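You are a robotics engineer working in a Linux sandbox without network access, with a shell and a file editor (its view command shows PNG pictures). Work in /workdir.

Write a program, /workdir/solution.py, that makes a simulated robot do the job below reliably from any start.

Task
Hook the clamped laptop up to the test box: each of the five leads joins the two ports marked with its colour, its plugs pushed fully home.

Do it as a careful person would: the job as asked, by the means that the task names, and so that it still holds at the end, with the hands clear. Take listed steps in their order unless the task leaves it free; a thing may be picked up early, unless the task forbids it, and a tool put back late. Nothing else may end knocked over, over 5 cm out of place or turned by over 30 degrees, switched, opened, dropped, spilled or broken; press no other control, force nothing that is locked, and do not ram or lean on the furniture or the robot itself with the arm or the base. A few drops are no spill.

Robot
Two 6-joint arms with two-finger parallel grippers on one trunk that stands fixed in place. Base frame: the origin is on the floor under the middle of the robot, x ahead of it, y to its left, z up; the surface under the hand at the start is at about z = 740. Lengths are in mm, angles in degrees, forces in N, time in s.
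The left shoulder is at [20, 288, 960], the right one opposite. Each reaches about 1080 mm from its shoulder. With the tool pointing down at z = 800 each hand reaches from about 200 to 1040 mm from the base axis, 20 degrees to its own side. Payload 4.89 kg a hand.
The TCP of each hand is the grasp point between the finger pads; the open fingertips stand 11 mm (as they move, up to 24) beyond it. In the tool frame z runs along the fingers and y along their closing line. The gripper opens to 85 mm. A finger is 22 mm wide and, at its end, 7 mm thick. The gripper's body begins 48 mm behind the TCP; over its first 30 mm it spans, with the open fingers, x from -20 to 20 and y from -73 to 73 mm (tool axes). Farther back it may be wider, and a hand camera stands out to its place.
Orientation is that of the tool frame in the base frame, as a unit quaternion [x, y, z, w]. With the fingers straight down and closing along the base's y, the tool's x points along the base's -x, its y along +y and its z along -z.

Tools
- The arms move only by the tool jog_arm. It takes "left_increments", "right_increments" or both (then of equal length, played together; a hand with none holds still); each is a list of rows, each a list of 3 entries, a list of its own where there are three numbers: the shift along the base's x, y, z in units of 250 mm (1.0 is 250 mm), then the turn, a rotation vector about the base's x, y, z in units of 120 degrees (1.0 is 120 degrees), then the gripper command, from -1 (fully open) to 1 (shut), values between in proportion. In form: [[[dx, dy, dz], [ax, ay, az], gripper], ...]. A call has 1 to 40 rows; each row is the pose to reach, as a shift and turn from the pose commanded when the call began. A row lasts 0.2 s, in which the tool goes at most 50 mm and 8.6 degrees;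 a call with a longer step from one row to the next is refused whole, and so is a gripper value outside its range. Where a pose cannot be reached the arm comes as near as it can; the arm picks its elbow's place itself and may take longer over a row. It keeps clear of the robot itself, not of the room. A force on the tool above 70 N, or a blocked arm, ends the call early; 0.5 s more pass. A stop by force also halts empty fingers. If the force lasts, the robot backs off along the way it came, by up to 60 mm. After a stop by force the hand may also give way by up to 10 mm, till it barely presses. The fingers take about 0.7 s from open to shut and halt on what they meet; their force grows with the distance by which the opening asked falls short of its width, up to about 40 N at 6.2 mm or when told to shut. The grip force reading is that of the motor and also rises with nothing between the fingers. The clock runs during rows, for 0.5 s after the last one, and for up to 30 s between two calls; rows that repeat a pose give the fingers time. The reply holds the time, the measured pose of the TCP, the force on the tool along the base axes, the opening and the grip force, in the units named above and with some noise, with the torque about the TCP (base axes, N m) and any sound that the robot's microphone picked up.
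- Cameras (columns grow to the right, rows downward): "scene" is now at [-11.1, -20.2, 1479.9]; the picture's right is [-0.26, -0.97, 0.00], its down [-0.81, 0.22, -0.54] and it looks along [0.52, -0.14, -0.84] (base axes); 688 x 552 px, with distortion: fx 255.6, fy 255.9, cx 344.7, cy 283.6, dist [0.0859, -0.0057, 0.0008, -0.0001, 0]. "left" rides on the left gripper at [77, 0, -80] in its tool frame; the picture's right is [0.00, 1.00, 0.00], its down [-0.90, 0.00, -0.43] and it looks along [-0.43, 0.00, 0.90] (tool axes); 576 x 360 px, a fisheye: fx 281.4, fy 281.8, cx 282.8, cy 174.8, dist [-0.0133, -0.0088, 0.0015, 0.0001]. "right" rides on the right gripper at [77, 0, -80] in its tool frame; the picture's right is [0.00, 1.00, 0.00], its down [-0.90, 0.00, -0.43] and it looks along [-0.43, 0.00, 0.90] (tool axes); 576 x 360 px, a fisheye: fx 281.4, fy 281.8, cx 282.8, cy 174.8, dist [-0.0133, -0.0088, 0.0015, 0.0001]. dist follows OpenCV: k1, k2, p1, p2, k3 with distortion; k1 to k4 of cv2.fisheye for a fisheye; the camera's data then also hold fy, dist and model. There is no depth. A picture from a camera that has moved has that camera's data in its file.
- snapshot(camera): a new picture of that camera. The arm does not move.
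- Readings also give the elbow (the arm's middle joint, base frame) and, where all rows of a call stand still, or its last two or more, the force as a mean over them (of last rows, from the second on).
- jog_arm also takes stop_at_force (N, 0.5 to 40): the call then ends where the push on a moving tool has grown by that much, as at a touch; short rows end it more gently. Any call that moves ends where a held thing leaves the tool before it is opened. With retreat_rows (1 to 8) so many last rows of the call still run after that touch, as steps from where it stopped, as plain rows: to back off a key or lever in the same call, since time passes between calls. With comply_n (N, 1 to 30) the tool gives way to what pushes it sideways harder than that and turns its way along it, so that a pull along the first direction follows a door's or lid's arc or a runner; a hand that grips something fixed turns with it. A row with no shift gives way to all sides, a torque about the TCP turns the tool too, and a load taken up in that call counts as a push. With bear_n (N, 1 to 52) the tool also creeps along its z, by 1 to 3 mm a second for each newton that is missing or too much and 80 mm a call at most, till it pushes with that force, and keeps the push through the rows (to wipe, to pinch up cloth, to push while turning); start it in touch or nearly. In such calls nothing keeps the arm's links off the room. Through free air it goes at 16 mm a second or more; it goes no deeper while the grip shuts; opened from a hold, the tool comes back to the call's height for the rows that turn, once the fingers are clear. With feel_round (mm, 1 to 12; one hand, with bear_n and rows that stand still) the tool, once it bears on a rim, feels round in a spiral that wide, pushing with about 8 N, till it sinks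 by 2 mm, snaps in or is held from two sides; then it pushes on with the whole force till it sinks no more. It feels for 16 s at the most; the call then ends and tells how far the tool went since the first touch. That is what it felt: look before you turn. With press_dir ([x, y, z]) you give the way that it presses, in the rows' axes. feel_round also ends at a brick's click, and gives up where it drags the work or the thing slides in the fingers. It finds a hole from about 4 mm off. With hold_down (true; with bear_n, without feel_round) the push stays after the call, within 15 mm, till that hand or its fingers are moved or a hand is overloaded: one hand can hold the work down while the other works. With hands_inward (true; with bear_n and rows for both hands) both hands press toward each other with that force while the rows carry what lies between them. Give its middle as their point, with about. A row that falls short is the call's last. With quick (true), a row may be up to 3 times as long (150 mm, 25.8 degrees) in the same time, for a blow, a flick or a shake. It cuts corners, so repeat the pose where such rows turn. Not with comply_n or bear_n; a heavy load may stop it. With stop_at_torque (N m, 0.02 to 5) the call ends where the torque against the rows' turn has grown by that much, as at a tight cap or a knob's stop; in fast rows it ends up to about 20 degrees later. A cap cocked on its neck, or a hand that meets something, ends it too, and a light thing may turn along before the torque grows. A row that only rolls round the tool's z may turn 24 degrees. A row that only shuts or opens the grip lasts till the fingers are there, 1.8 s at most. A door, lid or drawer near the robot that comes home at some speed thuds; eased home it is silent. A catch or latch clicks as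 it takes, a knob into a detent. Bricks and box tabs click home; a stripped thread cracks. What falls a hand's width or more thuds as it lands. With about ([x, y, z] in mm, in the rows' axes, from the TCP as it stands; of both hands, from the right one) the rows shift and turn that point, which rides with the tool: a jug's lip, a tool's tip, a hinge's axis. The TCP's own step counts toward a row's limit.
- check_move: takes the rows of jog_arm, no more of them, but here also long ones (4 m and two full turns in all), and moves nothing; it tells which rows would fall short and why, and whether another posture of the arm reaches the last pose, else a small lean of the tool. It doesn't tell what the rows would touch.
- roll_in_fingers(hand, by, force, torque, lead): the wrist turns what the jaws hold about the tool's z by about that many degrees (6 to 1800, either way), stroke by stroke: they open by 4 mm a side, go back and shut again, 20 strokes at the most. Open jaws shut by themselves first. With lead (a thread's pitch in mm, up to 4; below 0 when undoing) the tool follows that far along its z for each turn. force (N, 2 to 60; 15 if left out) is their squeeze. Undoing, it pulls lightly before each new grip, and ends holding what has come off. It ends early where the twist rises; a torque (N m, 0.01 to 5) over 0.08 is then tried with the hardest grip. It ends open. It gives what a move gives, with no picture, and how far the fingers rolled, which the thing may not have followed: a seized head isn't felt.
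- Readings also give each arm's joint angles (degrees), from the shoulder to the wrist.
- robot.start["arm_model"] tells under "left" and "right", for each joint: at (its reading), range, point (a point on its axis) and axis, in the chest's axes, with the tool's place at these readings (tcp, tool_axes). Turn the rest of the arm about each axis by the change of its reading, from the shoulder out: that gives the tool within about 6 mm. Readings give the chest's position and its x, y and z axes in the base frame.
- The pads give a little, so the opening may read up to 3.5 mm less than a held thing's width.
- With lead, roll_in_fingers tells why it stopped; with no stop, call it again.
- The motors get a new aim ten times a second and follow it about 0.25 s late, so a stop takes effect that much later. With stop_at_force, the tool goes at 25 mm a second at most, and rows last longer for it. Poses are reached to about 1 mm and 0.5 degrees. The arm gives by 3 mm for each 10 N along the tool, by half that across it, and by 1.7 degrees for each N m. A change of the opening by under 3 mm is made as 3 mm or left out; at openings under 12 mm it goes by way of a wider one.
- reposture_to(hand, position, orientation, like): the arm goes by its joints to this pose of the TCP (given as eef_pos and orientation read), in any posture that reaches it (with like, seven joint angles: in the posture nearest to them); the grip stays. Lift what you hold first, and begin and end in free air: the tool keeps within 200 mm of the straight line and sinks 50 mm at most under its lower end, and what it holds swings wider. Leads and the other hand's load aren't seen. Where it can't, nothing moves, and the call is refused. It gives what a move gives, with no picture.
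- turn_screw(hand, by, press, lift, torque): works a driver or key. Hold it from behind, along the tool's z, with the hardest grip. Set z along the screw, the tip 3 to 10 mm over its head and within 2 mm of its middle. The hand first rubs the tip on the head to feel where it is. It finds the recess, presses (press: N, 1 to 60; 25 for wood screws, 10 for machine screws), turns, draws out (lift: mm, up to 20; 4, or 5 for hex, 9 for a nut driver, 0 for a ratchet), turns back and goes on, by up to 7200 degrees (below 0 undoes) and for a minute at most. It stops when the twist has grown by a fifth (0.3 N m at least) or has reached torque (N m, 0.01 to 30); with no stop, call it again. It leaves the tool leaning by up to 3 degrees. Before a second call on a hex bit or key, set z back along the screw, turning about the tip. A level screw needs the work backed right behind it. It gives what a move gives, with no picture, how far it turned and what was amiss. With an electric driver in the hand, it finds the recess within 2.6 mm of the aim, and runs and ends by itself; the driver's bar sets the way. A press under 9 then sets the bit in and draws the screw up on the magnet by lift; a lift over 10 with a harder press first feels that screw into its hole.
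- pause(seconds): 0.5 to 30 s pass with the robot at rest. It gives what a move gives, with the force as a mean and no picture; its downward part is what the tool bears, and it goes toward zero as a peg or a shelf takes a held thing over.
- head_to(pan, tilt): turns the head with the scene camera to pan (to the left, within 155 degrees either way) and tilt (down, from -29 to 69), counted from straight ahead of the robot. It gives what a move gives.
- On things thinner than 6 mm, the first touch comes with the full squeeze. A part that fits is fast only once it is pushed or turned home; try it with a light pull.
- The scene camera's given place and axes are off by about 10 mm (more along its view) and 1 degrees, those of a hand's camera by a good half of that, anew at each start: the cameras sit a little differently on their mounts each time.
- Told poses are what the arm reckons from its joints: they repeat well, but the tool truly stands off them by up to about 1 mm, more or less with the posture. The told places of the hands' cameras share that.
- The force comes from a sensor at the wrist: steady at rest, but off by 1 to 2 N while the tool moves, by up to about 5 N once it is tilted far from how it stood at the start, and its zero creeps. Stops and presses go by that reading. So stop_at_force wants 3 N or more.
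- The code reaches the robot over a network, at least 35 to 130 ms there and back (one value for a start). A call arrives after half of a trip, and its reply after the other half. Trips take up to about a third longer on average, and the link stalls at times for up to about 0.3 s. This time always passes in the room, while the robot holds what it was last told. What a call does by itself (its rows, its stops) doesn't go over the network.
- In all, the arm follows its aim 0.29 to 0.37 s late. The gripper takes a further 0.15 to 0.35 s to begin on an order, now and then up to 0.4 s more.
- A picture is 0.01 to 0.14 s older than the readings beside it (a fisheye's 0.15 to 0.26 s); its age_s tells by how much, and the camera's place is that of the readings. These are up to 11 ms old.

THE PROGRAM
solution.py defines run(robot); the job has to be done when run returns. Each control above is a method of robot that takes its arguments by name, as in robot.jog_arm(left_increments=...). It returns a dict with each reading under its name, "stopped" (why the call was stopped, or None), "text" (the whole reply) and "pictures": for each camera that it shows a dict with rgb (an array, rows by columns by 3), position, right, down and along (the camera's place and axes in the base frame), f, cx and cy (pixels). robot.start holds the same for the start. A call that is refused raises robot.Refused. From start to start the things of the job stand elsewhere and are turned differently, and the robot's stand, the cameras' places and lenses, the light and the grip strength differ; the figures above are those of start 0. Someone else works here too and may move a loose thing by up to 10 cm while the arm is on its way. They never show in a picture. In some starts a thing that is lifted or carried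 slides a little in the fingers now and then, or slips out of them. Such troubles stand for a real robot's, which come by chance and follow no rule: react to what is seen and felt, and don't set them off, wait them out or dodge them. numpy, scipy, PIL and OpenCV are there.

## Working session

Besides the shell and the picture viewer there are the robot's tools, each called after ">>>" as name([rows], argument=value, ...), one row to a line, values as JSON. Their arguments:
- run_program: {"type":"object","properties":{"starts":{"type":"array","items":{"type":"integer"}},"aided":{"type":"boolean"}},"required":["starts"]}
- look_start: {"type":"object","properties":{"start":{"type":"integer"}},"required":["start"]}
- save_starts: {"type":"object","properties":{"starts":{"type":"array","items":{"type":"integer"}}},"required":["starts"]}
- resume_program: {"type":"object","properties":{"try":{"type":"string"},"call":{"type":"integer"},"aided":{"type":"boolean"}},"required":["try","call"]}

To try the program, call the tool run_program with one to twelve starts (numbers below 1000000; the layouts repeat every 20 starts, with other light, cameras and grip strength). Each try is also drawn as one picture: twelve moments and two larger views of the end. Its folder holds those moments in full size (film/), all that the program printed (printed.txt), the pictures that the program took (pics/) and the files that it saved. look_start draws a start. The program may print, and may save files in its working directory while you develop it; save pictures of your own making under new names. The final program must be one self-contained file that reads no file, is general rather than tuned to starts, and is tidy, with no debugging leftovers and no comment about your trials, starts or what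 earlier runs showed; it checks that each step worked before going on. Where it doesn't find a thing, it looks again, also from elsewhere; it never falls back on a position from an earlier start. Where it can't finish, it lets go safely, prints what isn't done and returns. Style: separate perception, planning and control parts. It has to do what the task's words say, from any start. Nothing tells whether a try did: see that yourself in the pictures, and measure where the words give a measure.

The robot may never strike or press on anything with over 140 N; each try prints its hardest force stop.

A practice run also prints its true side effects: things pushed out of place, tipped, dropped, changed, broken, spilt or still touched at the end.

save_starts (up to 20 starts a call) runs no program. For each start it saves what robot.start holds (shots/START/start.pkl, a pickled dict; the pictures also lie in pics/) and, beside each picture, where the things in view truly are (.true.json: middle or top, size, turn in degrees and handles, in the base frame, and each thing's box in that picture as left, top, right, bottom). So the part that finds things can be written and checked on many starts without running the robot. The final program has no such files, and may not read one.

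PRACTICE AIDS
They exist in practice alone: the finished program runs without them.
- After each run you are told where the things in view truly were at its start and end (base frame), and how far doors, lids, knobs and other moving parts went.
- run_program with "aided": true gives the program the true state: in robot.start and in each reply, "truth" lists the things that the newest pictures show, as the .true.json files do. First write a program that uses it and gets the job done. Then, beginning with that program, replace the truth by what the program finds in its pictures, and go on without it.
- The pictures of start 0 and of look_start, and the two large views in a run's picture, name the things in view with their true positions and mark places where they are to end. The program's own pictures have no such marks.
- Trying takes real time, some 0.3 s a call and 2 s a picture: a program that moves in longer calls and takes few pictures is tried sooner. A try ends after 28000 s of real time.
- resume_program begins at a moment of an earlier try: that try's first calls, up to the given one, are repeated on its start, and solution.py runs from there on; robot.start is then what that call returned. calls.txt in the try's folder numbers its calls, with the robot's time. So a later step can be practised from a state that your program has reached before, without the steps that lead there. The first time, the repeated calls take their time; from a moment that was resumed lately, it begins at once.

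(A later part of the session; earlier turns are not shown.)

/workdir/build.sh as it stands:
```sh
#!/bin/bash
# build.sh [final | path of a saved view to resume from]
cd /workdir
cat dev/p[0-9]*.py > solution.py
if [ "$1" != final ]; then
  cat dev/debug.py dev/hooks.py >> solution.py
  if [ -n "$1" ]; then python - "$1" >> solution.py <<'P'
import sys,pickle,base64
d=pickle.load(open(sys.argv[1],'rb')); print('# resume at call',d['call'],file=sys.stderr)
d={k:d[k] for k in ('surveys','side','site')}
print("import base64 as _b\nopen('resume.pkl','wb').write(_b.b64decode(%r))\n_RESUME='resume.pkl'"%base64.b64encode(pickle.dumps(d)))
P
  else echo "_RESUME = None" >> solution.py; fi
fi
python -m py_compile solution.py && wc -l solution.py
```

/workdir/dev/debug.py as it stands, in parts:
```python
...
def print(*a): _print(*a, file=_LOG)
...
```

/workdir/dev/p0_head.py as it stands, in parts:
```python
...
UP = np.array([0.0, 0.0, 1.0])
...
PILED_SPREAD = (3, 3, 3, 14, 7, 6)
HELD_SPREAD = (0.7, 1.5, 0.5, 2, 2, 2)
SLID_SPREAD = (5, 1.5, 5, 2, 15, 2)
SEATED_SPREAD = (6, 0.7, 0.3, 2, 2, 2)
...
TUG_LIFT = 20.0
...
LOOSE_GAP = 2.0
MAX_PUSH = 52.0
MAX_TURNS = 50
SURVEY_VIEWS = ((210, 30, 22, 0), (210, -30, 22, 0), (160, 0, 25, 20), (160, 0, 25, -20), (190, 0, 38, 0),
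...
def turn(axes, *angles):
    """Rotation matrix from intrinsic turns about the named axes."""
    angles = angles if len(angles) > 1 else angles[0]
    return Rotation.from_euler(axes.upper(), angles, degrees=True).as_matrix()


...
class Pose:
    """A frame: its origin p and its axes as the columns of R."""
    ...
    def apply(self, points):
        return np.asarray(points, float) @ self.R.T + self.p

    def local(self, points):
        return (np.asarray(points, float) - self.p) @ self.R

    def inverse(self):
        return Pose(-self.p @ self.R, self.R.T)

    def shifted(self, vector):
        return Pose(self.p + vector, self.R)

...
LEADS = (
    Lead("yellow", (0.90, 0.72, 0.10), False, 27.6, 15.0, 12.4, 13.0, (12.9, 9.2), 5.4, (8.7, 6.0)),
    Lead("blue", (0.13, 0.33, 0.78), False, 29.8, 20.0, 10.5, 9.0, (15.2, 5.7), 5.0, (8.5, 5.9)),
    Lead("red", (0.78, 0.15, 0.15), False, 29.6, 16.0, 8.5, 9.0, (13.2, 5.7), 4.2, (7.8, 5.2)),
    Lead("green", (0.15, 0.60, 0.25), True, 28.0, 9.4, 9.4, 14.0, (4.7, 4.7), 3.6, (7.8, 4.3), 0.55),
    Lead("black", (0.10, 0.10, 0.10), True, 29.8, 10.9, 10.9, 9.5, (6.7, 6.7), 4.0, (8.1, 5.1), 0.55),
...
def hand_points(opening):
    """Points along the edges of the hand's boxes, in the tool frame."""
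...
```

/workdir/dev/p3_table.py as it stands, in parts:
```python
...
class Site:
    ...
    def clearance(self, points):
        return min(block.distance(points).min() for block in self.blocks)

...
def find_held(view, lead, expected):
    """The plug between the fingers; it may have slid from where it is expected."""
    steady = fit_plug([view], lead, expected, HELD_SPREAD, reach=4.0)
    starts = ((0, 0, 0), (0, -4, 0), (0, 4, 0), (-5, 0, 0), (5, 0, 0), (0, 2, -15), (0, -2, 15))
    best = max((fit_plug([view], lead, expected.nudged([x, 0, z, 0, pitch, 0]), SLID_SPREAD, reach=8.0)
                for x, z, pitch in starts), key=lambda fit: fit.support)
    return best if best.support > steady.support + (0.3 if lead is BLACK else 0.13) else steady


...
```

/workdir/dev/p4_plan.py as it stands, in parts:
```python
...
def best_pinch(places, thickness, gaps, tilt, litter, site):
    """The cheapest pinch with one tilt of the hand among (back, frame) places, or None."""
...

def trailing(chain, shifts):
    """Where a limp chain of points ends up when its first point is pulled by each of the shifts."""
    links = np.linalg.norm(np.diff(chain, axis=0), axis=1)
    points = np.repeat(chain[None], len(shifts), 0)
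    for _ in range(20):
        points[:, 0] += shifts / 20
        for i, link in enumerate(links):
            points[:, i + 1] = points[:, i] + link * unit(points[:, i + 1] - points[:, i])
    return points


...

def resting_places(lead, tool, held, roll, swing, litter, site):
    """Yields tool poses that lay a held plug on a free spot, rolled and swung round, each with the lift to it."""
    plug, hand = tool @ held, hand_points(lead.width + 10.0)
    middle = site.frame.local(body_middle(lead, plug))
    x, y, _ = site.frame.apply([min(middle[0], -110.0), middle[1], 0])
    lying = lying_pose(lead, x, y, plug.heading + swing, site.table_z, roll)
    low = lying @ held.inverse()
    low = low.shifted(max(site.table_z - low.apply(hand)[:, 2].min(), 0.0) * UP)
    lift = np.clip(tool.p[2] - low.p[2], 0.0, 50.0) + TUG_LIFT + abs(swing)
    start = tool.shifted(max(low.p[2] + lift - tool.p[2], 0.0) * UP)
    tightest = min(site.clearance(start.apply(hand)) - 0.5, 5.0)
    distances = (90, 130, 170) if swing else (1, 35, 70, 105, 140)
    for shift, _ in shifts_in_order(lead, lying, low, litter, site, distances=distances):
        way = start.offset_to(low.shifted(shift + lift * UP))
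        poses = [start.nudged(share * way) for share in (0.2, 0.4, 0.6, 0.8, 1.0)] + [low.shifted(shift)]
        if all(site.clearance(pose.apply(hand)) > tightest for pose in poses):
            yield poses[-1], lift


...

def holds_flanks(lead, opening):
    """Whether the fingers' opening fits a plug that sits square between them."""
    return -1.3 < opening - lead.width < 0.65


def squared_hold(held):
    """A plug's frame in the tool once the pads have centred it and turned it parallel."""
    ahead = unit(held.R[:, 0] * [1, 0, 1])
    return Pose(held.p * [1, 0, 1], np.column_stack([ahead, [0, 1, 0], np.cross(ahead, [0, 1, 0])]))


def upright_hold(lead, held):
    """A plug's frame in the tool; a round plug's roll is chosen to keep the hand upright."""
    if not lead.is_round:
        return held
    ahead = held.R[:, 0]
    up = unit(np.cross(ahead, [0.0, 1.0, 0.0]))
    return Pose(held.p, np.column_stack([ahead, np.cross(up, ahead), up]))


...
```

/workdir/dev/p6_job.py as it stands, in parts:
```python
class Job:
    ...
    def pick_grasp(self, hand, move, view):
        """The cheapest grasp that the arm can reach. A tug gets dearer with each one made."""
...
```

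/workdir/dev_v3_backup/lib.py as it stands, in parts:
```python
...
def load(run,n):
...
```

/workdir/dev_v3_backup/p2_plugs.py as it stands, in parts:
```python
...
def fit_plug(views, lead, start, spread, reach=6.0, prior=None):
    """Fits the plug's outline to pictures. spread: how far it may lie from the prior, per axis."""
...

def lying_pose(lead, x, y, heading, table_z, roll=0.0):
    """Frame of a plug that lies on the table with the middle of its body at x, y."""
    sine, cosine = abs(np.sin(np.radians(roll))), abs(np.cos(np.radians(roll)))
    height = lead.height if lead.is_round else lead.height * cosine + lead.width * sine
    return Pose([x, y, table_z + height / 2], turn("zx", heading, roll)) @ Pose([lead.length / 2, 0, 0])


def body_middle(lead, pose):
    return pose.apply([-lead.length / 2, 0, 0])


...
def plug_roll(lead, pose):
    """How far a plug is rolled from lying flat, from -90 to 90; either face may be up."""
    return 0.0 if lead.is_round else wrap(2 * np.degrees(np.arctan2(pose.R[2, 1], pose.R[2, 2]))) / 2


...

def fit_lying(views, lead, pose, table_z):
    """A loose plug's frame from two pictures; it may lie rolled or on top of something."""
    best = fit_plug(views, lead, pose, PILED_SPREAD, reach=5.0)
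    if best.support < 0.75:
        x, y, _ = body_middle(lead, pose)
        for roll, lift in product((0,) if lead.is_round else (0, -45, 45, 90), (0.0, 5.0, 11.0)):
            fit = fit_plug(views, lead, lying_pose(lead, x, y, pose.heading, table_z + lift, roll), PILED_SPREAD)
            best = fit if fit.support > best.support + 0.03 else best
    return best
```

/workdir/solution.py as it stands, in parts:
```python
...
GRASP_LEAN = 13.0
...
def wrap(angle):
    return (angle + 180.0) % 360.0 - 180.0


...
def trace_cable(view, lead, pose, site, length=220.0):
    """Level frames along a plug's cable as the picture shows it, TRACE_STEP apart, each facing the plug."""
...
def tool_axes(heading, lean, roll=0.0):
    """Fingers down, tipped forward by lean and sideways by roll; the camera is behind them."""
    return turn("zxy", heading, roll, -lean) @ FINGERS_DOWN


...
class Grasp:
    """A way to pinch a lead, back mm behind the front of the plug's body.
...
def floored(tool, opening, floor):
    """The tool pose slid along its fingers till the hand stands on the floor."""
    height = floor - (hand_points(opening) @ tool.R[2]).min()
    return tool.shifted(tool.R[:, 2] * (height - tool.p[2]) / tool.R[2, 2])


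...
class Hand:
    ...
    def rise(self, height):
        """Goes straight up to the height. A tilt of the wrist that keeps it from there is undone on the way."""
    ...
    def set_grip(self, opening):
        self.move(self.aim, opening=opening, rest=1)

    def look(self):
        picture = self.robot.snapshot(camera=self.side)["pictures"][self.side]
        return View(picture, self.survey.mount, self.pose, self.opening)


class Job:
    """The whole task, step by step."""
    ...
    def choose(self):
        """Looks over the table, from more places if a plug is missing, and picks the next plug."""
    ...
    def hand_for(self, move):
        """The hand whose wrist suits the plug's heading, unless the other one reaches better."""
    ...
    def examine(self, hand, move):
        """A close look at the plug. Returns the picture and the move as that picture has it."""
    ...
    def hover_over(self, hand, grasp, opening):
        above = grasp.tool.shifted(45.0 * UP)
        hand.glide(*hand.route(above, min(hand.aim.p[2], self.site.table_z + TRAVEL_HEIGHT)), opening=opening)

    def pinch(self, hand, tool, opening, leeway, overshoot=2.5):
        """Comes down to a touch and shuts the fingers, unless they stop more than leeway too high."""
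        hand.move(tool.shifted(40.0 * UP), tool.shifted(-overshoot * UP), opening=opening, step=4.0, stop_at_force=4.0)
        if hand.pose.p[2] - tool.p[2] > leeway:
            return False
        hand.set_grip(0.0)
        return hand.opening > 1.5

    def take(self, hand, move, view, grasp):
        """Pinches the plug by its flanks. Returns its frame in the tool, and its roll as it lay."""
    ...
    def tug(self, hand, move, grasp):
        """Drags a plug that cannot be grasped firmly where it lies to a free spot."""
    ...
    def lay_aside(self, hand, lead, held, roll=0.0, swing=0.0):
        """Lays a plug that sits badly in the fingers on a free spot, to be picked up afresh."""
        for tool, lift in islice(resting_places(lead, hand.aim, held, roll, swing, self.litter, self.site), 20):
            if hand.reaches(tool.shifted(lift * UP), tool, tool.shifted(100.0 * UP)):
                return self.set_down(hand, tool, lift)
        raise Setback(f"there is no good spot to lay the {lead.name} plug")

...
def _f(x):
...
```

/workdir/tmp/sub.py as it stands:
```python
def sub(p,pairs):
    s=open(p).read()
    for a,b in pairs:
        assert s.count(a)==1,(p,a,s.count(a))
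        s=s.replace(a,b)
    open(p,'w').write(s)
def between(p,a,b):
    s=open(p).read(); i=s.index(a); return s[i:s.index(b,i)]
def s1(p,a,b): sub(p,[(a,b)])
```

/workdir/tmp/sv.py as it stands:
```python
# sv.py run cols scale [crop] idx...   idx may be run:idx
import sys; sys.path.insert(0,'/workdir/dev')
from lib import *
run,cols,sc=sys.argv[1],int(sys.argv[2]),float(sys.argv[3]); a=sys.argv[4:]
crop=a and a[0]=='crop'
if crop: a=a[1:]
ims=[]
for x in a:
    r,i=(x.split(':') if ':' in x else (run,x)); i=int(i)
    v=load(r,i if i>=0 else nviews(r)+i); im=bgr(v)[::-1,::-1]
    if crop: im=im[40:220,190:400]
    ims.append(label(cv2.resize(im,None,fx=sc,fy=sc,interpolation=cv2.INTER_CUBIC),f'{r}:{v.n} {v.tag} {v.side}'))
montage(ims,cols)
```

View /workdir/tmp/a.png

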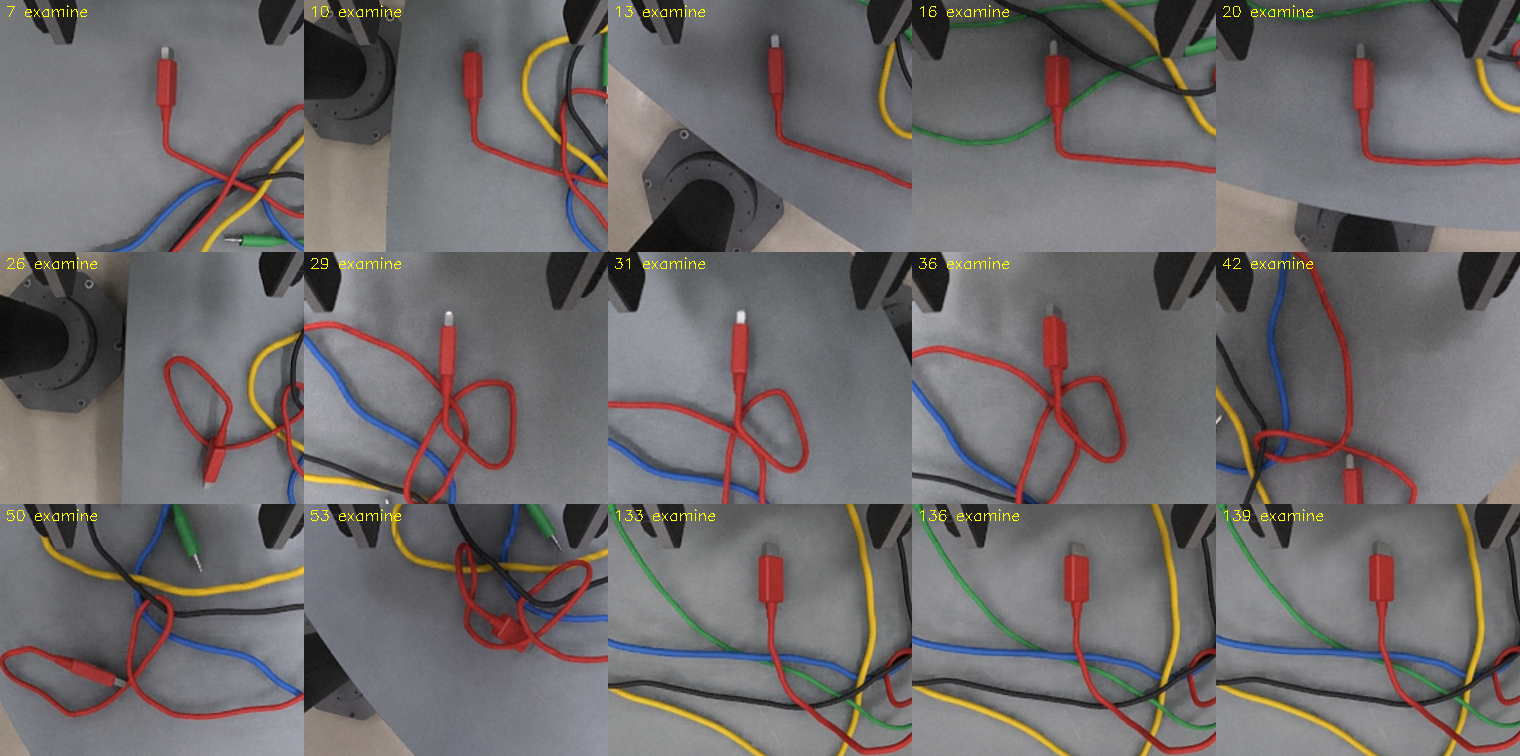

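```bash
cd /workdir && cat dev/lib.py | sed -n 1,37p; cat > tmp/roll.py <<'P'
# roll.py run... : multi-start roll fits for every take of a non-round plug
import sys,re; sys.path.insert(0,'/workdir/dev')
from lib import *
L={l.name:l for l in LEADS}
for run in sys.argv[2:]:
    t=open(run+'/log.txt').read()
    for m in list(re.finditer(r'examine  -> \[v(\d+), Move\((\w+) \[([^\]]*)\]\[([^\]]*)\].*\n(?:.*check.*\n)*.*pick_grasp.*None\)\n(?:.*\n){0,2}?.*fit_lying.*\]\[([^\]]*)\] ([\d.]+)\)\n((?:.*\n){0,3})',t))[:int(sys.argv[1])]:
        lead=L[m[2]]
        if lead.is_round: continue
        i=int(m[1]); a,b=load(run,i),load(run,i+1)
        pose=Pose(np.array(m[3].split(),float),turn('zyx',*map(float,m[4].split())))
        x,y,_=body_middle(lead,pose); op=re.findall(r'op ([\d.]+)',m[7])
        out=[]
        for roll in (0,-25,25,-60,60,90):
            f=fit_plug([a,b],lead,lying_pose(lead,x,y,pose.heading,740,roll),PILED_SPREAD)
            out.append(f'{plug_roll(lead,f.pose):4.0f}:{f.support:.2f}')
        print(run[-7:],i,lead.name[0],'was',m[5].split()[-1],m[6],'op',op[-1:] ,' '.join(out))
P
python tmp/roll.py 22 runs/016_start7
```

```text
import glob, os, pickle, sys
_d=os.path.dirname(os.path.abspath(__file__))
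exec(compile(''.join(open(f).read() for f in sorted(glob.glob(_d+'/p[0-9]*.py'))),'all','exec'))
np.set_printoptions(precision=2,suppress=True,linewidth=180)
def tool_of(r,side): return Pose(r[side+'_eef_pos'],Rotation.from_quat(r[side+'_orientation']).as_matrix())
DN={x.name:x for x in DEVICES}; LN={x.name:x for x in LEADS}
def rundir(r):
    return r if os.path.isdir(str(r)) else sorted(glob.glob(f'/workdir/runs/{int(r):03d}_*'))[0]
def load(run,n):
    d=pickle.load(open(f'{rundir(run)}/v{n:03d}.pkl','rb')); p=dict(d['pic'])
    p['rgb']=cv2.imdecode(np.frombuffer(p['rgb'],'u1'),1)
    v=View(p,d['mount'],Pose(*d['tool']),d['opening']); v.n=n; v.d=d; v.tag=d['tag']; v.side=d['side']
    sv={}
    for side,(m,fr,mm) in d['surveys'].items():
        s=sv[side]=Survey({DN[k]:Pose(*x) for k,x in fr.items()}); s.mount=m; s.mismatch={DN[k]:x for k,x in mm.items()}
    v.survey=sv[d['side']]
    if d['site']:
        v.site=Site(sv['left'],d['site'][0]); v.site.seated={(DN[a],LN[b]) for a,b in d['site'][1]}
    return v
def nviews(run): return len(glob.glob(rundir(run)+'/v[0-9]*.pkl'))
def fp(x): return f"{x.p}{Rotation.from_matrix(x.R).as_euler('ZYX', degrees=True)}"
def montage(ims,cols,path='/workdir/tmp/a.png'):
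    ims=list(ims)
    while len(ims)%cols: ims.append(ims[0]*0)
    cv2.imwrite(path,np.vstack([np.hstack(ims[i:i+cols]) for i in range(0,len(ims),cols)]))
def bgr(v,gain=130): return np.clip(v.rgb[...,::-1]*gain,0,255).astype('u1')
def label(im,t):
    im=np.ascontiguousarray(im); cv2.putText(im,t,(5,16),0,.5,(0,255,255),1); return im
def draw(view,lead,pose,sc=4,half=50,gain=130):
    pts,n=plug_outline(view,lead,pose); px=view.project(pose.apply(pts)); off,sure=find_edges(view,lead,px,n,2.5)
    c=np.clip(view.project(body_middle(lead,pose)).round().astype(int),0,view.size-1)
    im=np.pad(bgr(view,gain),((half,half),(half,half),(0,0)))[c[1]:c[1]+2*half,c[0]:c[0]+2*half]
    im=cv2.resize(im,None,fx=sc,fy=sc,interpolation=cv2.INTER_CUBIC)
    for p,o,s,nn in zip(px,off,sure,n):
        q=((p-c+half+.5)*sc).astype(int); cv2.circle(im,tuple(q),1,(255,255,255),-1)
        if s>.3: q=((p+o*nn-c+half+.5)*sc).astype(int); cv2.circle(im,tuple(q),1,(255,0,255),-1)
    return np.ascontiguousarray(im[::-1,::-1])
_start7 1 r was 62.6 0.98 op ['9.2']   -4:0.45  -23:0.42   62:0.98  -66:0.76   63:0.98  -67:0.76
_start7 4 r was 63.7 0.99 op ['8.8']    4:0.46  -21:0.41   63:1.00  -70:0.77   64:0.99  -71:0.77
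_start7 7 r was 69. 1.00 op ['8.8']   -1:0.37  -22:0.38   45:0.46  -72:0.77   69:1.00  -73:0.78
_start7 10 r was 68.7 1.00 op ['9.2']   -4:0.39  -23:0.38   43:0.42  -73:0.77   69:1.00  -74:0.77
_start7 13 r was 92.1 0.88 op ['9.2']    8:0.33  -32:0.28   38:0.32  -88:0.89   80:0.98  -88:0.89
_start7 20 r was 73.4 0.98 op ['8.8']    1:0.40  -20:0.37   40:0.37  -68:0.66   74:0.98   74:0.98
_start7 31 r was 89.4 0.94 op ['8.8']   11:0.32  -24:0.33   23:0.36  -81:0.87   89:0.92   89:0.94
_start7 36 r was 64.7 0.87 op ['9.2']    2:0.35  -57:0.58   36:0.41  -60:0.57   65:0.87   66:0.88
_start7 67 r was -0.2 0.65 op ['20.8']   -0:0.66   -5:0.66    9:0.61  -47:0.56   50:0.58   52:0.54
_start7 70 r was -0.3 0.70 op ['20.4']   -0:0.70  -37:0.62    9:0.66  -46:0.60   50:0.60   53:0.60
_start7 75 r was -78.5 0.69 op ['8.8']   -5:0.21  -25:0.18   30:0.19  -79:0.69   84:0.59   86:0.57
_start7 79 r was 2. 0.68 op ['16.1']    2:0.67  -10:0.64   10:0.63  -46:0.59   46:0.54  -89:0.35
_start7 83 r was 1.9 0.84 op ['17.6']    1:0.84  -38:0.80   47:0.97  -42:0.80   48:0.99   49:0.98
_start7 90 r was 2. 0.83 op ['17.6']    2:0.84  -36:0.82   44:0.96  -42:0.79   46:0.97   47:0.98
_start7 93 r was 3. 0.81 op ['17.6']    3:0.82   -6:0.81   44:0.98  -48:0.77   45:0.97  -51:0.75
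_start7 96 r was 0.5 0.81 op ['17.6']    0:0.81   -5:0.80   45:0.99  -50:0.75   46:0.99  -52:0.74
_start7 99 r was 2.4 0.84 op ['17.6']    2:0.83  -36:0.79   44:0.99  -46:0.78   45:0.98   46:0.98
_start7 102 r was 0.7 0.82 op ['17.6']    1:0.82  -39:0.75   47:0.97  -42:0.78   48:0.98   49:0.97
_start7 105 r was -0.2 0.79 op ['17.6']   -0:0.81   -5:0.79   46:0.98  -50:0.77   47:0.97  -51:0.76
_start7 110 r was -1.6 0.80 op ['17.6']    2:0.80   -6:0.78   44:0.99  -48:0.75   45:0.99  -51:0.75
```

```bash
cd /workdir && awk '/^#539 bring/,/^#598 set_down/' runs/016_start7/log.txt | cut -c1-150 | head -42; python tmp/sv.py runs/016_start7 2 1.2 78 79 80 81
```

```text
#539 bring right laptop red [-15.2   0.   26.8][180.  -13.2 180. ]
      #540 to [ 374.5 -165.7  771.2] at [ 374.1 -165.9  770.7] F [ 0.9  0.6 -0.6] M [-0.09, 0.11, -0.02] op 16.1 39.8 
      #541 to [ 353.1 -171.   771.2] at [ 353.4 -171.3  771. ] F [ 0.9  0.1 -1.2] M [0.01, 0.08, -0.01] op 16.1 39.6 
      #542 to [ 353.1 -171.   780.2] at [ 353.4 -171.4  779.5] F [ 0.5  0.7 -1.3] M [-0.08, 0.04, -0.04] op 16.1 39.4 
      #543 to [ 353.1 -171.   874.8] at [ 353.2 -171.3  874.8] F [ 0.3  0.2 -1.3] M [-0.02, -0.01, -0.03] op 16.1 39.6 
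      #544 to [579.9  36.8 874.8] at [579.7  36.5 874.4] F [ 0.5 -0.1 -1.2] M [-0.03, 0.05, -0.01] op 16.1 39.7 
      #545 to [610.9  37.1 874.8] at [610.5  37.1 874.1] F [-0.2  0.  -0.7] M [-0.05, 0.0, -0.01] op 16.1 40.3 
      #546 to [610.9  37.1 804.8] at [611.1  36.8 804.5] F [ 0.2  0.2 -0.5] M [-0.05, 0.05, -0.01] op 16.1 39.6 
      #547 to [610.9  37.1 804.8] at [611.1  36.8 804.5] F [ 0.3  0.3 -0.5] M [-0.03, 0.09, 0.0] op 16.1 39.8 
   held v81 steady [ 0.3 -0.7  0.3  0.3  0.6  1. ] 0.51
   bring  -> [-15.6  -0.7  26.6][ 178.9  -13.8 -179.5]
#548 plug_in right laptop red [-15.6  -0.7  26.6][ 178.9  -13.8 -179.5]
      #550 to [626.7  38.2 804.1] at [626.6  38.  803.8] F [-0.8  0.1 -0.7] M [-0.06, 0.06, -0.01] op 16.1 39.5 
      #551 to [629.7  38.2 804.1] at [626.8  38.  804. ] F [-8.  -0.7  1.2] M [-0.1, 0.15, -0.01] op 16.1 39.7 
      #552 to [632.7  38.2 804.1] at [627.   38.  804.2] F [-16.4  -2.2   2.6] M [-0.08, 0.38, 0.01] op 16.1 39.1 
      #553 to [627.6  38.2 804.1] at [626.7  38.  803.8] F [-3.6  0.1 -1.1] M [-0.07, 0.09, 0.0] op 16.1 39.8 
   push  -> False
      #555 to [627.   38.5 803.1] at [626.7  38.8 803. ] F [ 0.1  0.2 -1. ] M [-0.09, 0.04, -0.03] op 16.1 39.5 
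      #556 to [630.   38.5 803.1] at [627.   38.7 803.1] F [-7.4 -1.3  0.9] M [-0.08, 0.2, -0.02] op 16.1 40.2 
      #557 to [633.   38.5 803.1] at [627.2  38.7 803.3] F [-15.4  -2.1   2.7] M [-0.09, 0.39, -0.01] op 16.1 39.8 
      #558 to [627.9  38.5 803.1] at [626.9  38.7 802.9] F [-3.1  0.  -0.4] M [-0.12, 0.11, -0.04] op 16.1 39.8 
   push  -> False
      #560 to [626.9  38.5 805.3] at [626.6  38.6 805. ] F [ 0.2  0.4 -0.8] M [-0.06, 0.04, -0.02] op 16.1 40.3 
      #561 to [629.9  38.5 805.3] at [627.2  38.6 805.3] F [-7.2 -0.6  1.5] M [-0.11, 0.22, -0.01] op 16.1 39.9 
      #562 to [632.9  38.5 805.3] at [627.3  38.6 805.5] F [-12.8  -1.2   2.5] M [-0.07, 0.31, 0.0] op 16.1 40.0 
      #563 to [628.7  38.5 805.3] at [627.2  38.6 805.3] F [-5.3 -0.1  0.5] M [-0.07, 0.15, -0.01] op 16.1 39.5 
      #564 to [626.9  38.5 805.3] at [627.1  38.6 805.3] F [ 0.1  0.2 -0.7] M [-0.07, 0.05, -0.02] op 16.1 39.5 
   push  -> False
      #566 to [626.6  39.3 804.3] at [626.6  39.3 804.4] F [-0.5  0.2 -1.1] M [-0.08, 0.01, -0.02] op 16.1 39.6 
      #567 to [629.6  39.3 804.3] at [626.8  39.3 804.7] F [-7.8 -0.7  0.8] M [-0.03, 0.09, -0.01] op 16.1 39.9 
      #568 to [632.6  39.3 804.3] at [627.   39.3 804.9] F [-15.9  -1.8   2.3] M [-0.1, 0.33, 0.0] op 16.1 40.5 
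      #569 to [627.5  39.3 804.3] at [626.7  39.3 804.5] F [-3.1 -0.2 -0.2] M [-0.02, 0.1, 0.0] op 16.1 39.9 
   push  -> False
      #571 to [627.   37.4 804.3] at [626.6  37.4 804.3] F [-0.   0.  -0.7] M [-0.03, 0.09, -0.01] op 16.1 39.9 
      #572 to [630.   37.4 804.3] at [626.8  37.4 804.5] F [-8.  -1.1  1.1] M [-0.09, 0.2, -0.01] op 16.1 39.6 
      #573 to [633.   37.4 804.3] at [627.   37.4 804.7] F [-15.7  -1.9   3. ] M [-0.06, 0.33, 0.02] op 16.1 40.1 
      #574 to [627.9  37.4 804.3] at [626.7  37.4 804.4] F [-3.3 -0.2 -0.8] M [-0.04, 0.08, -0.01] op 16.1 40.1 
   push  -> False
      #576 to [626.9  39.3 802.7] at [626.4  39.1 802.6] F [ 0.1 -0.1 -0.8] M [0.0, 0.09, -0.01] op 16.1 40.0 
      #577 to [629.9  39.3 802.7] at [626.8  39.2 802.8] F [-7.3 -0.9  1.1] M [-0.03, 0.17, 0.0] op 16.1 39.4 
      #578 to [632.9  39.3 802.7] at [627.3  39.1 803. ] F [-16.   -2.8   2.3] M [-0.08, 0.44, 0.0] op 16.1 40.0 
      #579 to [635.9  39.3 802.7] at [627.5  39.2 803.1] F [-22.   -3.7   3. ] M [-0.08, 0.49, 0.0] op 16.1 40.2 
```

View /workdir/tmp/a.png

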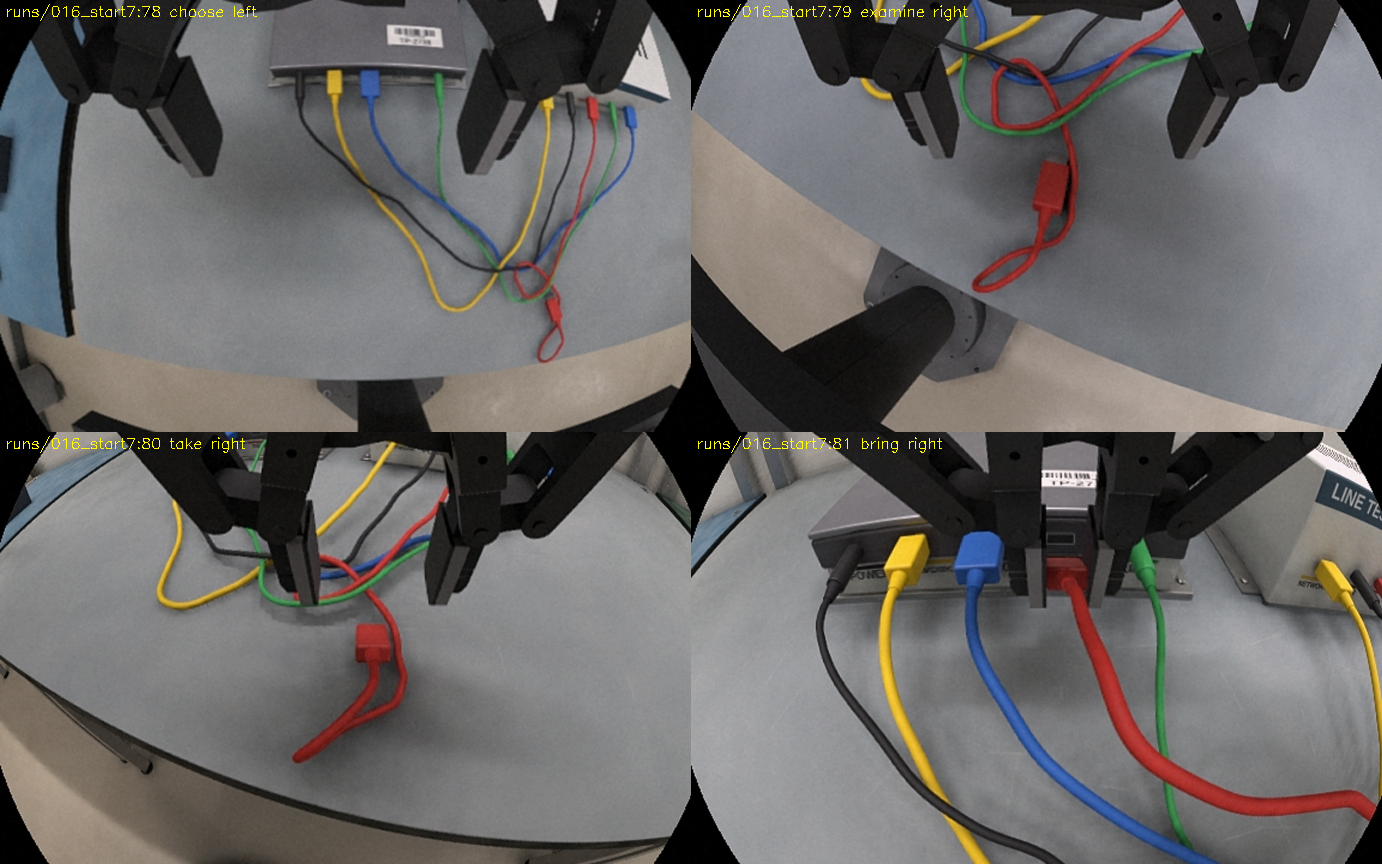

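```bash
cd /workdir && for d in runs/013_start*; do [ $d = runs/013_start7 ] && continue; echo -n "${d#runs/013_}: "; python - $d <<'P'
import sys,re
t=open(sys.argv[1]+'/log.txt').read().split('\n'); out=[]; op=None; fit=''
for i,l in enumerate(t):
    m=re.search(r' op ([\d.]+)',l)
    if m: op=m[1]
    m=re.search(r'fit_lying \w+ -> Fit\(.*\]\[(.*)\] ([\d.]+)',l)
    if m: fit='p%.0f r%.0f s%s'%(*map(float,m[1].split()[1:]),m[2])
    m=re.match(r'#(\d+) lay_aside \w+ (\w+)',l)
    if m: out.append(f"[#{m[1]} {m[2]} {t[i-1].split()[0]} op{op} {fit}]")
    if l.startswith('Trying'): out.append('<'+l[14:44]+'>')
print(' '.join(out))
P
done
```

```text
start11: 
start12: [#169 blue take op10.8 p0 r89 s0.96] <the fingers missed the red lea>
start13: <the fingers did not close on t>
start14: <the yellow plug has slipped ou>
start15: 
start16: [#108 yellow FOULED op15.2 p1 r-0 s0.97] [#135 yellow FOULED op14.9 p-1 r-0 s0.96] [#301 black #301 op10.8 p-1 r-7 s1.00] <the fingers did not close on t> <the fingers did not close on t>
start17: 
start18: <the fingers missed the red lea> [#434 red plug_in op15.9 p7 r-2 s0.79]
start19: <the fingers did not close on t> [#482 red #482 op15.9 p1 r-1 s0.97]
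start3: [#189 blue take op10.9 p1 r90 s0.97] [#212 blue take op10.9 p1 r90 s0.95] [#235 blue take op10.9 p-2 r87 s0.93]
start6: <the black plug does not lie as>
```

```bash
cd /workdir && python - <<'P'
import sys; sys.path.insert(0,'tmp')
from sub import *
s1('dev/p2_plugs.py','''    if best.support < 0.75:
        x, y, _ = body_middle(lead, pose)
        for roll, lift in product((0,) if lead.is_round else (0, -45, 45, 90), (0.0, 5.0, 11.0)):
            fit = fit_plug(views, lead, lying_pose(lead, x, y, pose.heading, table_z + lift, roll), PILED_SPREAD)
            best = fit if fit.support > best.support + 0.03 else best
    return best
''','''    x, y, _ = body_middle(lead, pose)
    for lift, roll in product((0.0, 5.0, 11.0), (0,) if lead.is_round else (0, -50, 50, 90)):
        if best.support < 0.88:
            fit = fit_plug(views, lead, lying_pose(lead, x, y, pose.heading, table_z + lift, roll), PILED_SPREAD)
            best = fit if fit.support > best.support + 0.06 else best
    return best
''')
P
cat > tmp/exp1.py <<'P'


def _state(job, hand, move, label):
    view, move = job.examine(hand, move)
    lead = move.lead
    trace = trace_cable(view, lead, move.pose, job.site)
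    g = Grasp(floored(Pose(move.place, tool_axes(move.pose.heading, GRASP_LEAN)), 30.0, job.site.table_z), 30.0, 15.0, 0)
    job.hover_over(hand, g, 44.0)
    fit = fit_lying([view, hand.look()], lead, move.pose, job.site.table_z)
    print('STATE', label, _f(view), 'roll', round(plug_roll(lead, fit.pose)), round(fit.support, 2), 'bend', [round(wrap(f.heading - move.pose.heading)) for f in trace[:30:2]])
    return view, move, trace

def _work(job):
    move = job.choose(); hand = job.hand_for(move); lead = move.lead
    view, move, trace = _state(job, hand, move, 'first')
    for n in range(2):
        hs = np.unwrap([f.heading for f in trace[:22]], period=360)
        k = int(np.argmax(np.abs(hs[6:] - hs[:-6]))) + 3
        tool = floored(Pose(trace[k - 1].p, tool_axes((hs[k - 3] + hs[k + 3]) / 2, 0.0)), 30.0, job.site.table_z)
        job.hover_over(hand, Grasp(tool, 30.0, 0, 0), 30.0)
        job.pinch(hand, tool, 30.0, 25.0)
        print('STATE ironed at', k, hand.opening)
        hand.set_grip(25.0); hand.rise(900.0)
        view, move, trace = _state(job, hand, move, 'ironed')
    for n in range(2):
        grasp = job.pick_grasp(hand, move, view)
        if grasp.shift is not None: print('STATE tug?'); job.tug(hand, move, grasp)
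        else:
            taken, roll = job.take(hand, move, view, grasp)
            print('STATE op', hand.opening)
            if hand.opening > 14: return
            job.lay_aside(hand, lead, taken, 48.0 * (-1) ** n)
        move = job.choose()
        view, move, trace = _state(job, hand, move, 'turned')
Job.work = _work
P
./build.sh runs/013_start7/v084.pkl && cat tmp/exp1.py >> solution.py
```

```text
1951 solution.py# resume at call 516
```

>>> resume_program(try="runs/013_start7", call=516)

```text
start 7: the program ran to its end; ended at 1021 s after 47 calls; force stops 0; side effects: none; picture: runs/017_start7/film.png
truly, at the start (base frame, mm): black power lead middle [366.0, -394.0, 743.0]; black power plug middle [396.0, -240.0, 745.0], turned -7.0 degrees; black power plug middle [364.0, -234.0, 745.0], turned -6.0 degrees; yellow network lead middle [606.0, 178.0, 743.0]; yellow network plug middle [600.0, 13.0, 746.0], turned 149.0 degrees; yellow network plug middle [559.0, 38.0, 746.0], turned 149.0 degrees; blue video lead middle [470.0, -273.0, 743.0]; blue video plug middle [578.0, -155.0, 745.0], turned -34.0 degrees; blue video plug middle [538.0, -129.0, 745.0], turned -34.0 degrees; red data lead middle [463.0, 23.0, 744.0]; red data plug middle [380.0, -114.0, 744.0], turned 140.0 degrees; red data plug middle [343.0, -83.0, 744.0], turned 140.0 degrees; green sound lead middle [469.0, 80.0, 742.0]; green sound plug middle [482.0, -83.0, 745.0], turned 175.0 degrees; green sound plug middle [434.0, -79.0, 745.0], turned 176.0 degrees
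truly, at the end (base frame, mm): black power lead middle [509.0, -31.0, 764.0]; black power plug middle [640.0, -180.0, 782.0], turned -90.0 degrees; black power plug middle [640.0, 151.0, 782.0], turned -89.0 degrees; yellow network lead middle [500.0, -29.0, 763.0]; yellow network plug middle [642.0, 113.0, 782.0], turned -89.0 degrees; yellow network plug middle [642.0, -139.0, 782.0], turned -91.0 degrees; blue video lead middle [518.0, -112.0, 760.0]; blue video plug middle [639.0, -299.0, 782.0], turned -91.0 degrees; blue video plug middle [639.0, 75.0, 782.0], turned -89.0 degrees; red data lead middle [463.0, -107.0, 758.0]; red data plug middle [385.0, -151.0, 749.0], turned 123.0 degrees; red data plug middle [639.0, -220.0, 782.0], turned -90.0 degrees; green sound lead middle [472.0, 107.0, 742.0]; green sound plug middle [482.0, -82.0, 745.0], turned 175.0 degrees; green sound plug middle [453.0, -16.0, 745.0], turned -180.0 degrees
left: [[laptop, red], [laptop, green], [box, green]] turns 0 tugs 0
```

```bash
cd /workdir && grep -E "STATE|Trace|Setback" runs/017_start7/log.txt | cut -c1-160; python tmp/sv.py runs/017_start7 3 0.85 1 3 5
```

```text
STATE first v1 roll 62 0.99 bend [3, 6, 33, 57, 66, 72, 72, 72, 72, 78, 81, 78, 75, 72, 75]
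STATE ironed at 5 2.4
STATE ironed v4 roll 39 0.97 bend [0, 3, 12, 18, 27, 27, 33, 39, 42, 48, 51, 51, 51, 48, 48]
STATE ironed at 5 2.4
STATE ironed v6 roll -7 0.87 bend [0, 3, 9, 15, 21, 18, 27, 33, 33, 42, 42, 45, 39, 39, 42]
STATE op 18.4
```

View /workdir/tmp/a.png

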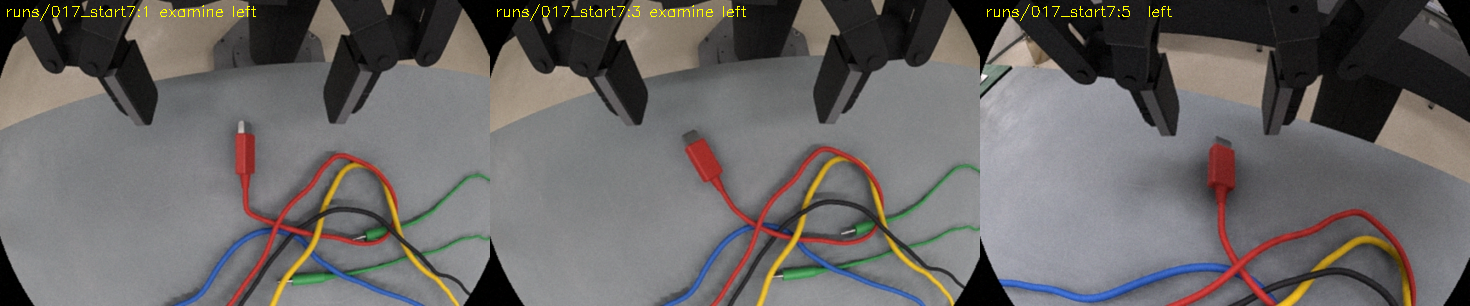

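```bash
cd /workdir && cat > tmp/roll2.py <<'P'
import sys,re; sys.path.insert(0,'/workdir/dev')
from lib import *
run='runs/017_start7'; lead=LN['red']
t=open(run+'/log.txt').read()
ex=re.findall(r'examine  -> \[v(\d+), Move\((\w+) \[([^\]]*)\]\[([^\]]*)\]',t)
for m in ex:
    i=int(m[0]); a,b=load(run,i),load(run,i+1)
    pose=Pose(np.array(m[2].split(),float),turn('zyx',*map(float,m[3].split())))
    x,y,_=body_middle(lead,pose); out=[]
    for roll in (0,-20,20,-35,35,-50,50,90):
        f=fit_plug([a,b],lead,lying_pose(lead,x,y,pose.heading,740,roll),PILED_SPREAD)
        out.append(f'{plug_roll(lead,f.pose):4.0f}:{f.support:.2f}')
    print(i,b.tag,' '.join(out))
P
python tmp/roll2.py; grep -E "fit_lying|take  ->" runs/017_start7/log.txt | cut -c1-120
```

```text
1     9:0.57    4:0.48    8:0.43  -57:0.78   62:0.99  -59:0.76   62:0.99   63:0.98
4     3:0.86  -12:0.88   35:0.96  -30:0.85   38:0.97  -34:0.83   39:0.97   56:0.60
6    -7:0.87   -9:0.86   21:0.94  -30:0.84   35:0.91  -34:0.84   38:0.90   42:0.88
   fit_lying red -> Fit([ 357.2 -120.   748.7][173.7   0.3  62.2] 0.99)
   fit_lying red -> Fit([ 363.1 -149.   749.5][-157.6   -2.7   39.2] 0.97)
   fit_lying red -> Fit([ 369.1 -158.   747.4][-148.6    3.7   -6.5] 0.87)
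   fit_lying red -> Fit([ 368.9 -158.   748.8][-149.    -3.3   36.8] 0.93)
   take  -> [[-15.6  -0.   23.1][180.  -13.6 180. ], 36.82]
```

```bash
cd /workdir && cat > tmp/post.py <<'P'
# post.py run... : compare posture multi-start on all takes with support < 0.93
import sys,re; sys.path.insert(0,'/workdir/dev')
from lib import *
for run in sys.argv[1:]:
    t=open(run+'/log.txt').read()
    for m in re.finditer(r'examine  -> \[v(\d+), Move\((\w+) \[([^\]]*)\]\[([^\]]*)\].*\n(?:.*check.*\n)*.*pick_grasp.*None\)\n(?:.*\n){0,2}?.*fit_lying.*\]\[([^\]]*)\] ([\d.]+)\)\n((?:.*\n){0,3})',t):
        lead=LN[m[2]]
        if float(m[6])>0.86 or ('016' in run and int(m[1])>85): continue
        i=int(m[1]); a,b=load(run,i),load(run,i+1)
        pose=Pose(np.array(m[3].split(),float),turn('zyx',*map(float,m[4].split())))
        x,y,_=body_middle(lead,pose); op=re.findall(r'op ([\d.]+)',m[7])
        res=[]
        for lift in (0,5,11):
          for roll,pitch in [(0,0),(0,20),(0,40),(0,-20)]+([] if lead.is_round else [(30,0),(-30,0),(60,0),(-60,0),(90,0)]):
            h=lead.length/2
            st=lying_pose(lead,x,y,pose.heading,740+lift+0.3*abs(pitch),roll)@Pose([-h,0,0],turn('y',pitch))@Pose([h,0,0])
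            f=fit_plug([a,b],lead,st,PILED_SPREAD); e=Rotation.from_matrix(f.pose.R).as_euler('ZYX',degrees=True)
            res.append((f.support,f'[{lift} {roll} {pitch}] p{e[1]:.0f} r{e[2]:.0f} z{body_middle(lead,f.pose)[2]-740:.0f} {f.support:.2f}'))
        res.sort(key=lambda r:-r[0])
        nxt=re.search(r'held v\d+ steady.*\] ([\d.]+)|Trying|lay_aside',t[m.end()-len(m[7]):])
        print(run[-7:],i,lead.name[:3],'was',m[5].split()[1:],m[6],'op',op[-1:],'|',res[0][1],'|',res[1][1],'|',nxt[0][:4],nxt[1])
P
python tmp/post.py runs/016_start7 runs/013_start1? runs/013_start3 runs/013_start6
```

```text
_start7 55 gre was ['-1.', '-3.'] 0.83 op ['9.6'] | [0 0 0] p-0 r1 z5 0.87 | [5 0 0] p-2 r0 z6 0.81 | held 0.7
_start7 67 red was ['3.4', '-0.2'] 0.65 op ['20.8'] | [0 0 20] p23 r2 z11 0.78 | [5 0 20] p23 r1 z11 0.77 | Tryi None
_start7 70 red was ['3.9', '-0.3'] 0.70 op ['20.4'] | [0 0 20] p20 r2 z10 0.77 | [5 0 20] p20 r3 z10 0.77 | Tryi None
_start7 75 red was ['5.8', '-78.5'] 0.69 op ['8.8'] | [0 -60 0] p5 r-79 z12 0.69 | [5 -60 0] p5 r-79 z12 0.67 | lay_ None
_start7 79 red was ['1.4', '2.'] 0.68 op ['16.1'] | [5 0 20] p28 r-0 z13 0.80 | [0 0 20] p28 r-0 z13 0.80 | held 0.51
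_start7 83 red was ['4.4', '1.9'] 0.84 op ['17.6'] | [0 60 0] p2 r48 z10 0.99 | [5 30 0] p2 r48 z10 0.98 | lay_ None
start15 46 bla was ['-2.8', '4.8'] 0.84 op ['10.7'] | [5 0 0] p-3 r9 z8 0.84 | [0 0 0] p-2 r5 z7 0.83 | held 1.0
start16 69 red was ['-0.1', '-1.4'] 0.85 op ['20.8'] | [0 0 0] p0 r1 z5 0.83 | [5 0 0] p-1 r1 z5 0.81 | Tryi None
start16 72 red was ['1.', '-0.5'] 0.82 op ['20.8'] | [5 0 0] p1 r-1 z5 0.82 | [0 0 0] p1 r-1 z5 0.82 | Tryi None
start17 17 yel was ['1.4', '0.2'] 0.77 op ['15.3'] | [0 0 0] p1 r0 z6 0.77 | [0 30 0] p-2 r5 z6 0.76 | held 0.73
start18 34 yel was ['-0.5', '0.3'] 0.83 op ['14.9'] | [0 0 0] p-0 r0 z6 0.83 | [0 -30 0] p-0 r-1 z7 0.82 | held 0.8
start18 66 red was ['7.2', '-1.7'] 0.79 op ['16.7'] | [0 90 0] p4 r134 z10 0.92 | [0 -60 0] p4 r-45 z10 0.91 | held 0.58
start19 57 red was ['2.9', '0.6'] 0.69 op ['15.9'] | [0 -30 0] p-4 r-43 z3 0.70 | [0 0 0] p2 r-0 z4 0.68 | held 0.64
start19 90 gre was ['-1.5', '-0.6'] 0.85 op ['9.2'] | [0 0 0] p-2 r-1 z5 0.86 | [5 0 0] p-2 r2 z5 0.81 | held 0.84
_start3 72 red was ['1.9', '6.3'] 0.81 op ['16.0'] | [0 0 20] p19 r3 z10 0.84 | [0 0 0] p2 r6 z6 0.80 | held 0.77
_start6 47 bla was ['-0.2', '-1.'] 0.37 op [] | [0 0 20] p16 r-2 z9 0.38 | [0 0 0] p0 r-1 z5 0.37 | Tryi None
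```

```bash
cd /workdir && python - <<'P'
import sys; sys.path.insert(0,'tmp')
from sub import *
p='dev/p2_plugs.py'
s1(p,between(p,'def lying_pose','def body_middle'),'''def lying_pose(lead, x, y, heading, table_z, roll=0.0, pitch=0.0):
    """Frame of a plug that lies on the table with the middle of its body at x, y."""
    axes = turn("zyx", heading, pitch, roll)
    height = np.abs(axes[2]) @ [lead.length, lead.width, lead.height]
    return Pose([x, y, table_z + height / 2], axes) @ Pose([lead.length / 2, 0, 0])


''')
s1(p,between(p,'def fit_lying','    return best\n'),'''def fit_lying(views, lead, pose, table_z):
    """A loose plug's frame from two pictures; it may lie rolled, nose down or on top of something."""
    best = fit_plug(views, lead, pose, PILED_SPREAD, reach=5.0)
    x, y, _ = body_middle(lead, pose)
    tilts = [(0, 0), (0, 20)] + [(roll, 0) for roll in (30, -30, 60, -60, 90) if not lead.is_round]
    for lift, tilt in product((0.0, 5.0, 11.0), tilts):
        if best.support < 0.92:
            fit = fit_plug(views, lead, lying_pose(lead, x, y, pose.heading, table_z + lift, *tilt), PILED_SPREAD)
            best = fit if fit.support > best.support + 0.04 else best
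''')
p='dev/p3_table.py'
s1(p,'''    steady = fit_plug([view], lead, expected, HELD_SPREAD, reach=4.0)
''','''    spread = ROLLED_SPREAD if abs(plug_roll(lead, view.tool.inverse() @ expected)) > 10.0 else HELD_SPREAD
    steady = fit_plug([view], lead, expected, spread, reach=4.0)
''')
s1('dev/p0_head.py','SLID_SPREAD =','ROLLED_SPREAD = (0.7, 1.5, 1, 8, 2, 2)\nSLID_SPREAD =')
s1('dev/p0_head.py','MAX_PUSH = 52.0\nMAX_TURNS = 50','MAX_HELD_ROLL = 50.0\nMAX_PUSH = 52.0\nMAX_TURNS = 60')
p='dev/p4_plan.py'
s1(p,'def trailing(chain','''def kink_pinch(lead, trace, litter, site):
    """A pinch that flattens the sharpest bend in the cable behind a plug, or None if there is no sharp one."""
    bends = [wrap(far.heading - near.heading) for near, far in zip(trace[:16], trace[6:])]
    if max(map(abs, bends), default=0.0) < 30.0:
        return None
    k = np.argmax(np.abs(bends))
    frame = Pose(trace[k + 2].p, turn("z", trace[k].heading + bends[k] / 2))
    grasp = best_pinch([(0.0, frame)], lead.cable, (12.0, 8.0), (0, 0, 0), litter, site)
    return grasp and replace(grasp, shift=np.zeros(3))


def trailing(chain''')
s1(p,between(p,'def resting_places','    for shift, _ in'),'''def resting_places(lead, tool, held, roll, litter, site):
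    """Yields tool poses that lay a held plug on a free spot with that roll, each with the lift to it."""
    plug, hand = tool @ held, hand_points(lead.width + 10.0)
    middle = site.frame.local(body_middle(lead, plug))
    x, y, _ = site.frame.apply([min(middle[0], -110.0), middle[1], 0])
    lying = lying_pose(lead, x, y, plug.heading, site.table_z, roll)
    low = lying @ held.inverse()
    low = low.shifted(max(site.table_z - low.apply(hand)[:, 2].min(), 0.0) * UP)
    lift = np.clip(tool.p[2] - low.p[2], 0.0, 50.0) + TUG_LIFT
    start = tool.shifted(max(low.p[2] + lift - tool.p[2], 0.0) * UP)
    tightest = min(site.clearance(start.apply(hand)) - 0.5, 5.0)
''')
s1(p,'litter, site, distances=distances):','litter, site, distances=(1, 35, 70, 105, 140)):')
s1(p,between(p,'def holds_flanks','def squared_hold'),'''def slack_in(lead, held, opening):
    """By how much the fingers' opening exceeds the breadth of a plug that is held like that."""
    return opening - (lead.width if lead.is_round else np.abs(held.R[1, 1:]) @ [lead.width, lead.height])


def sits_well(lead, held, opening):
    """Whether the fingers' opening bears out the hold, and the hand can make up for its roll."""
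    return -1.3 < slack_in(lead, held, opening) < 0.65 and abs(plug_roll(lead, held)) < MAX_HELD_ROLL


''')
s1(p,'def upright_hold','''def settled_hold(lead, held, opening):
    """The squared hold, or that of a plug caught by its edges if the opening shows that it has stayed rolled."""
    square = squared_hold(held)
    roll = plug_roll(lead, square.inverse() @ held)
    rolled = square @ Pose(R=turn("x", roll))
    is_rolled = abs(roll) > 12.0 and abs(slack_in(lead, rolled, opening)) < abs(opening - lead.width) + 0.4
    return rolled if is_rolled else square


def upright_hold''')
P
sed -n '/^def plug_roll/,/^$/p' dev/p2_plugs.py
```

```text
def plug_roll(lead, pose):
    """How far a plug is rolled from lying flat, from -90 to 90; either face may be up."""
    return 0.0 if lead.is_round else wrap(2 * np.degrees(np.arctan2(pose.R[2, 1], pose.R[2, 2]))) / 2
```

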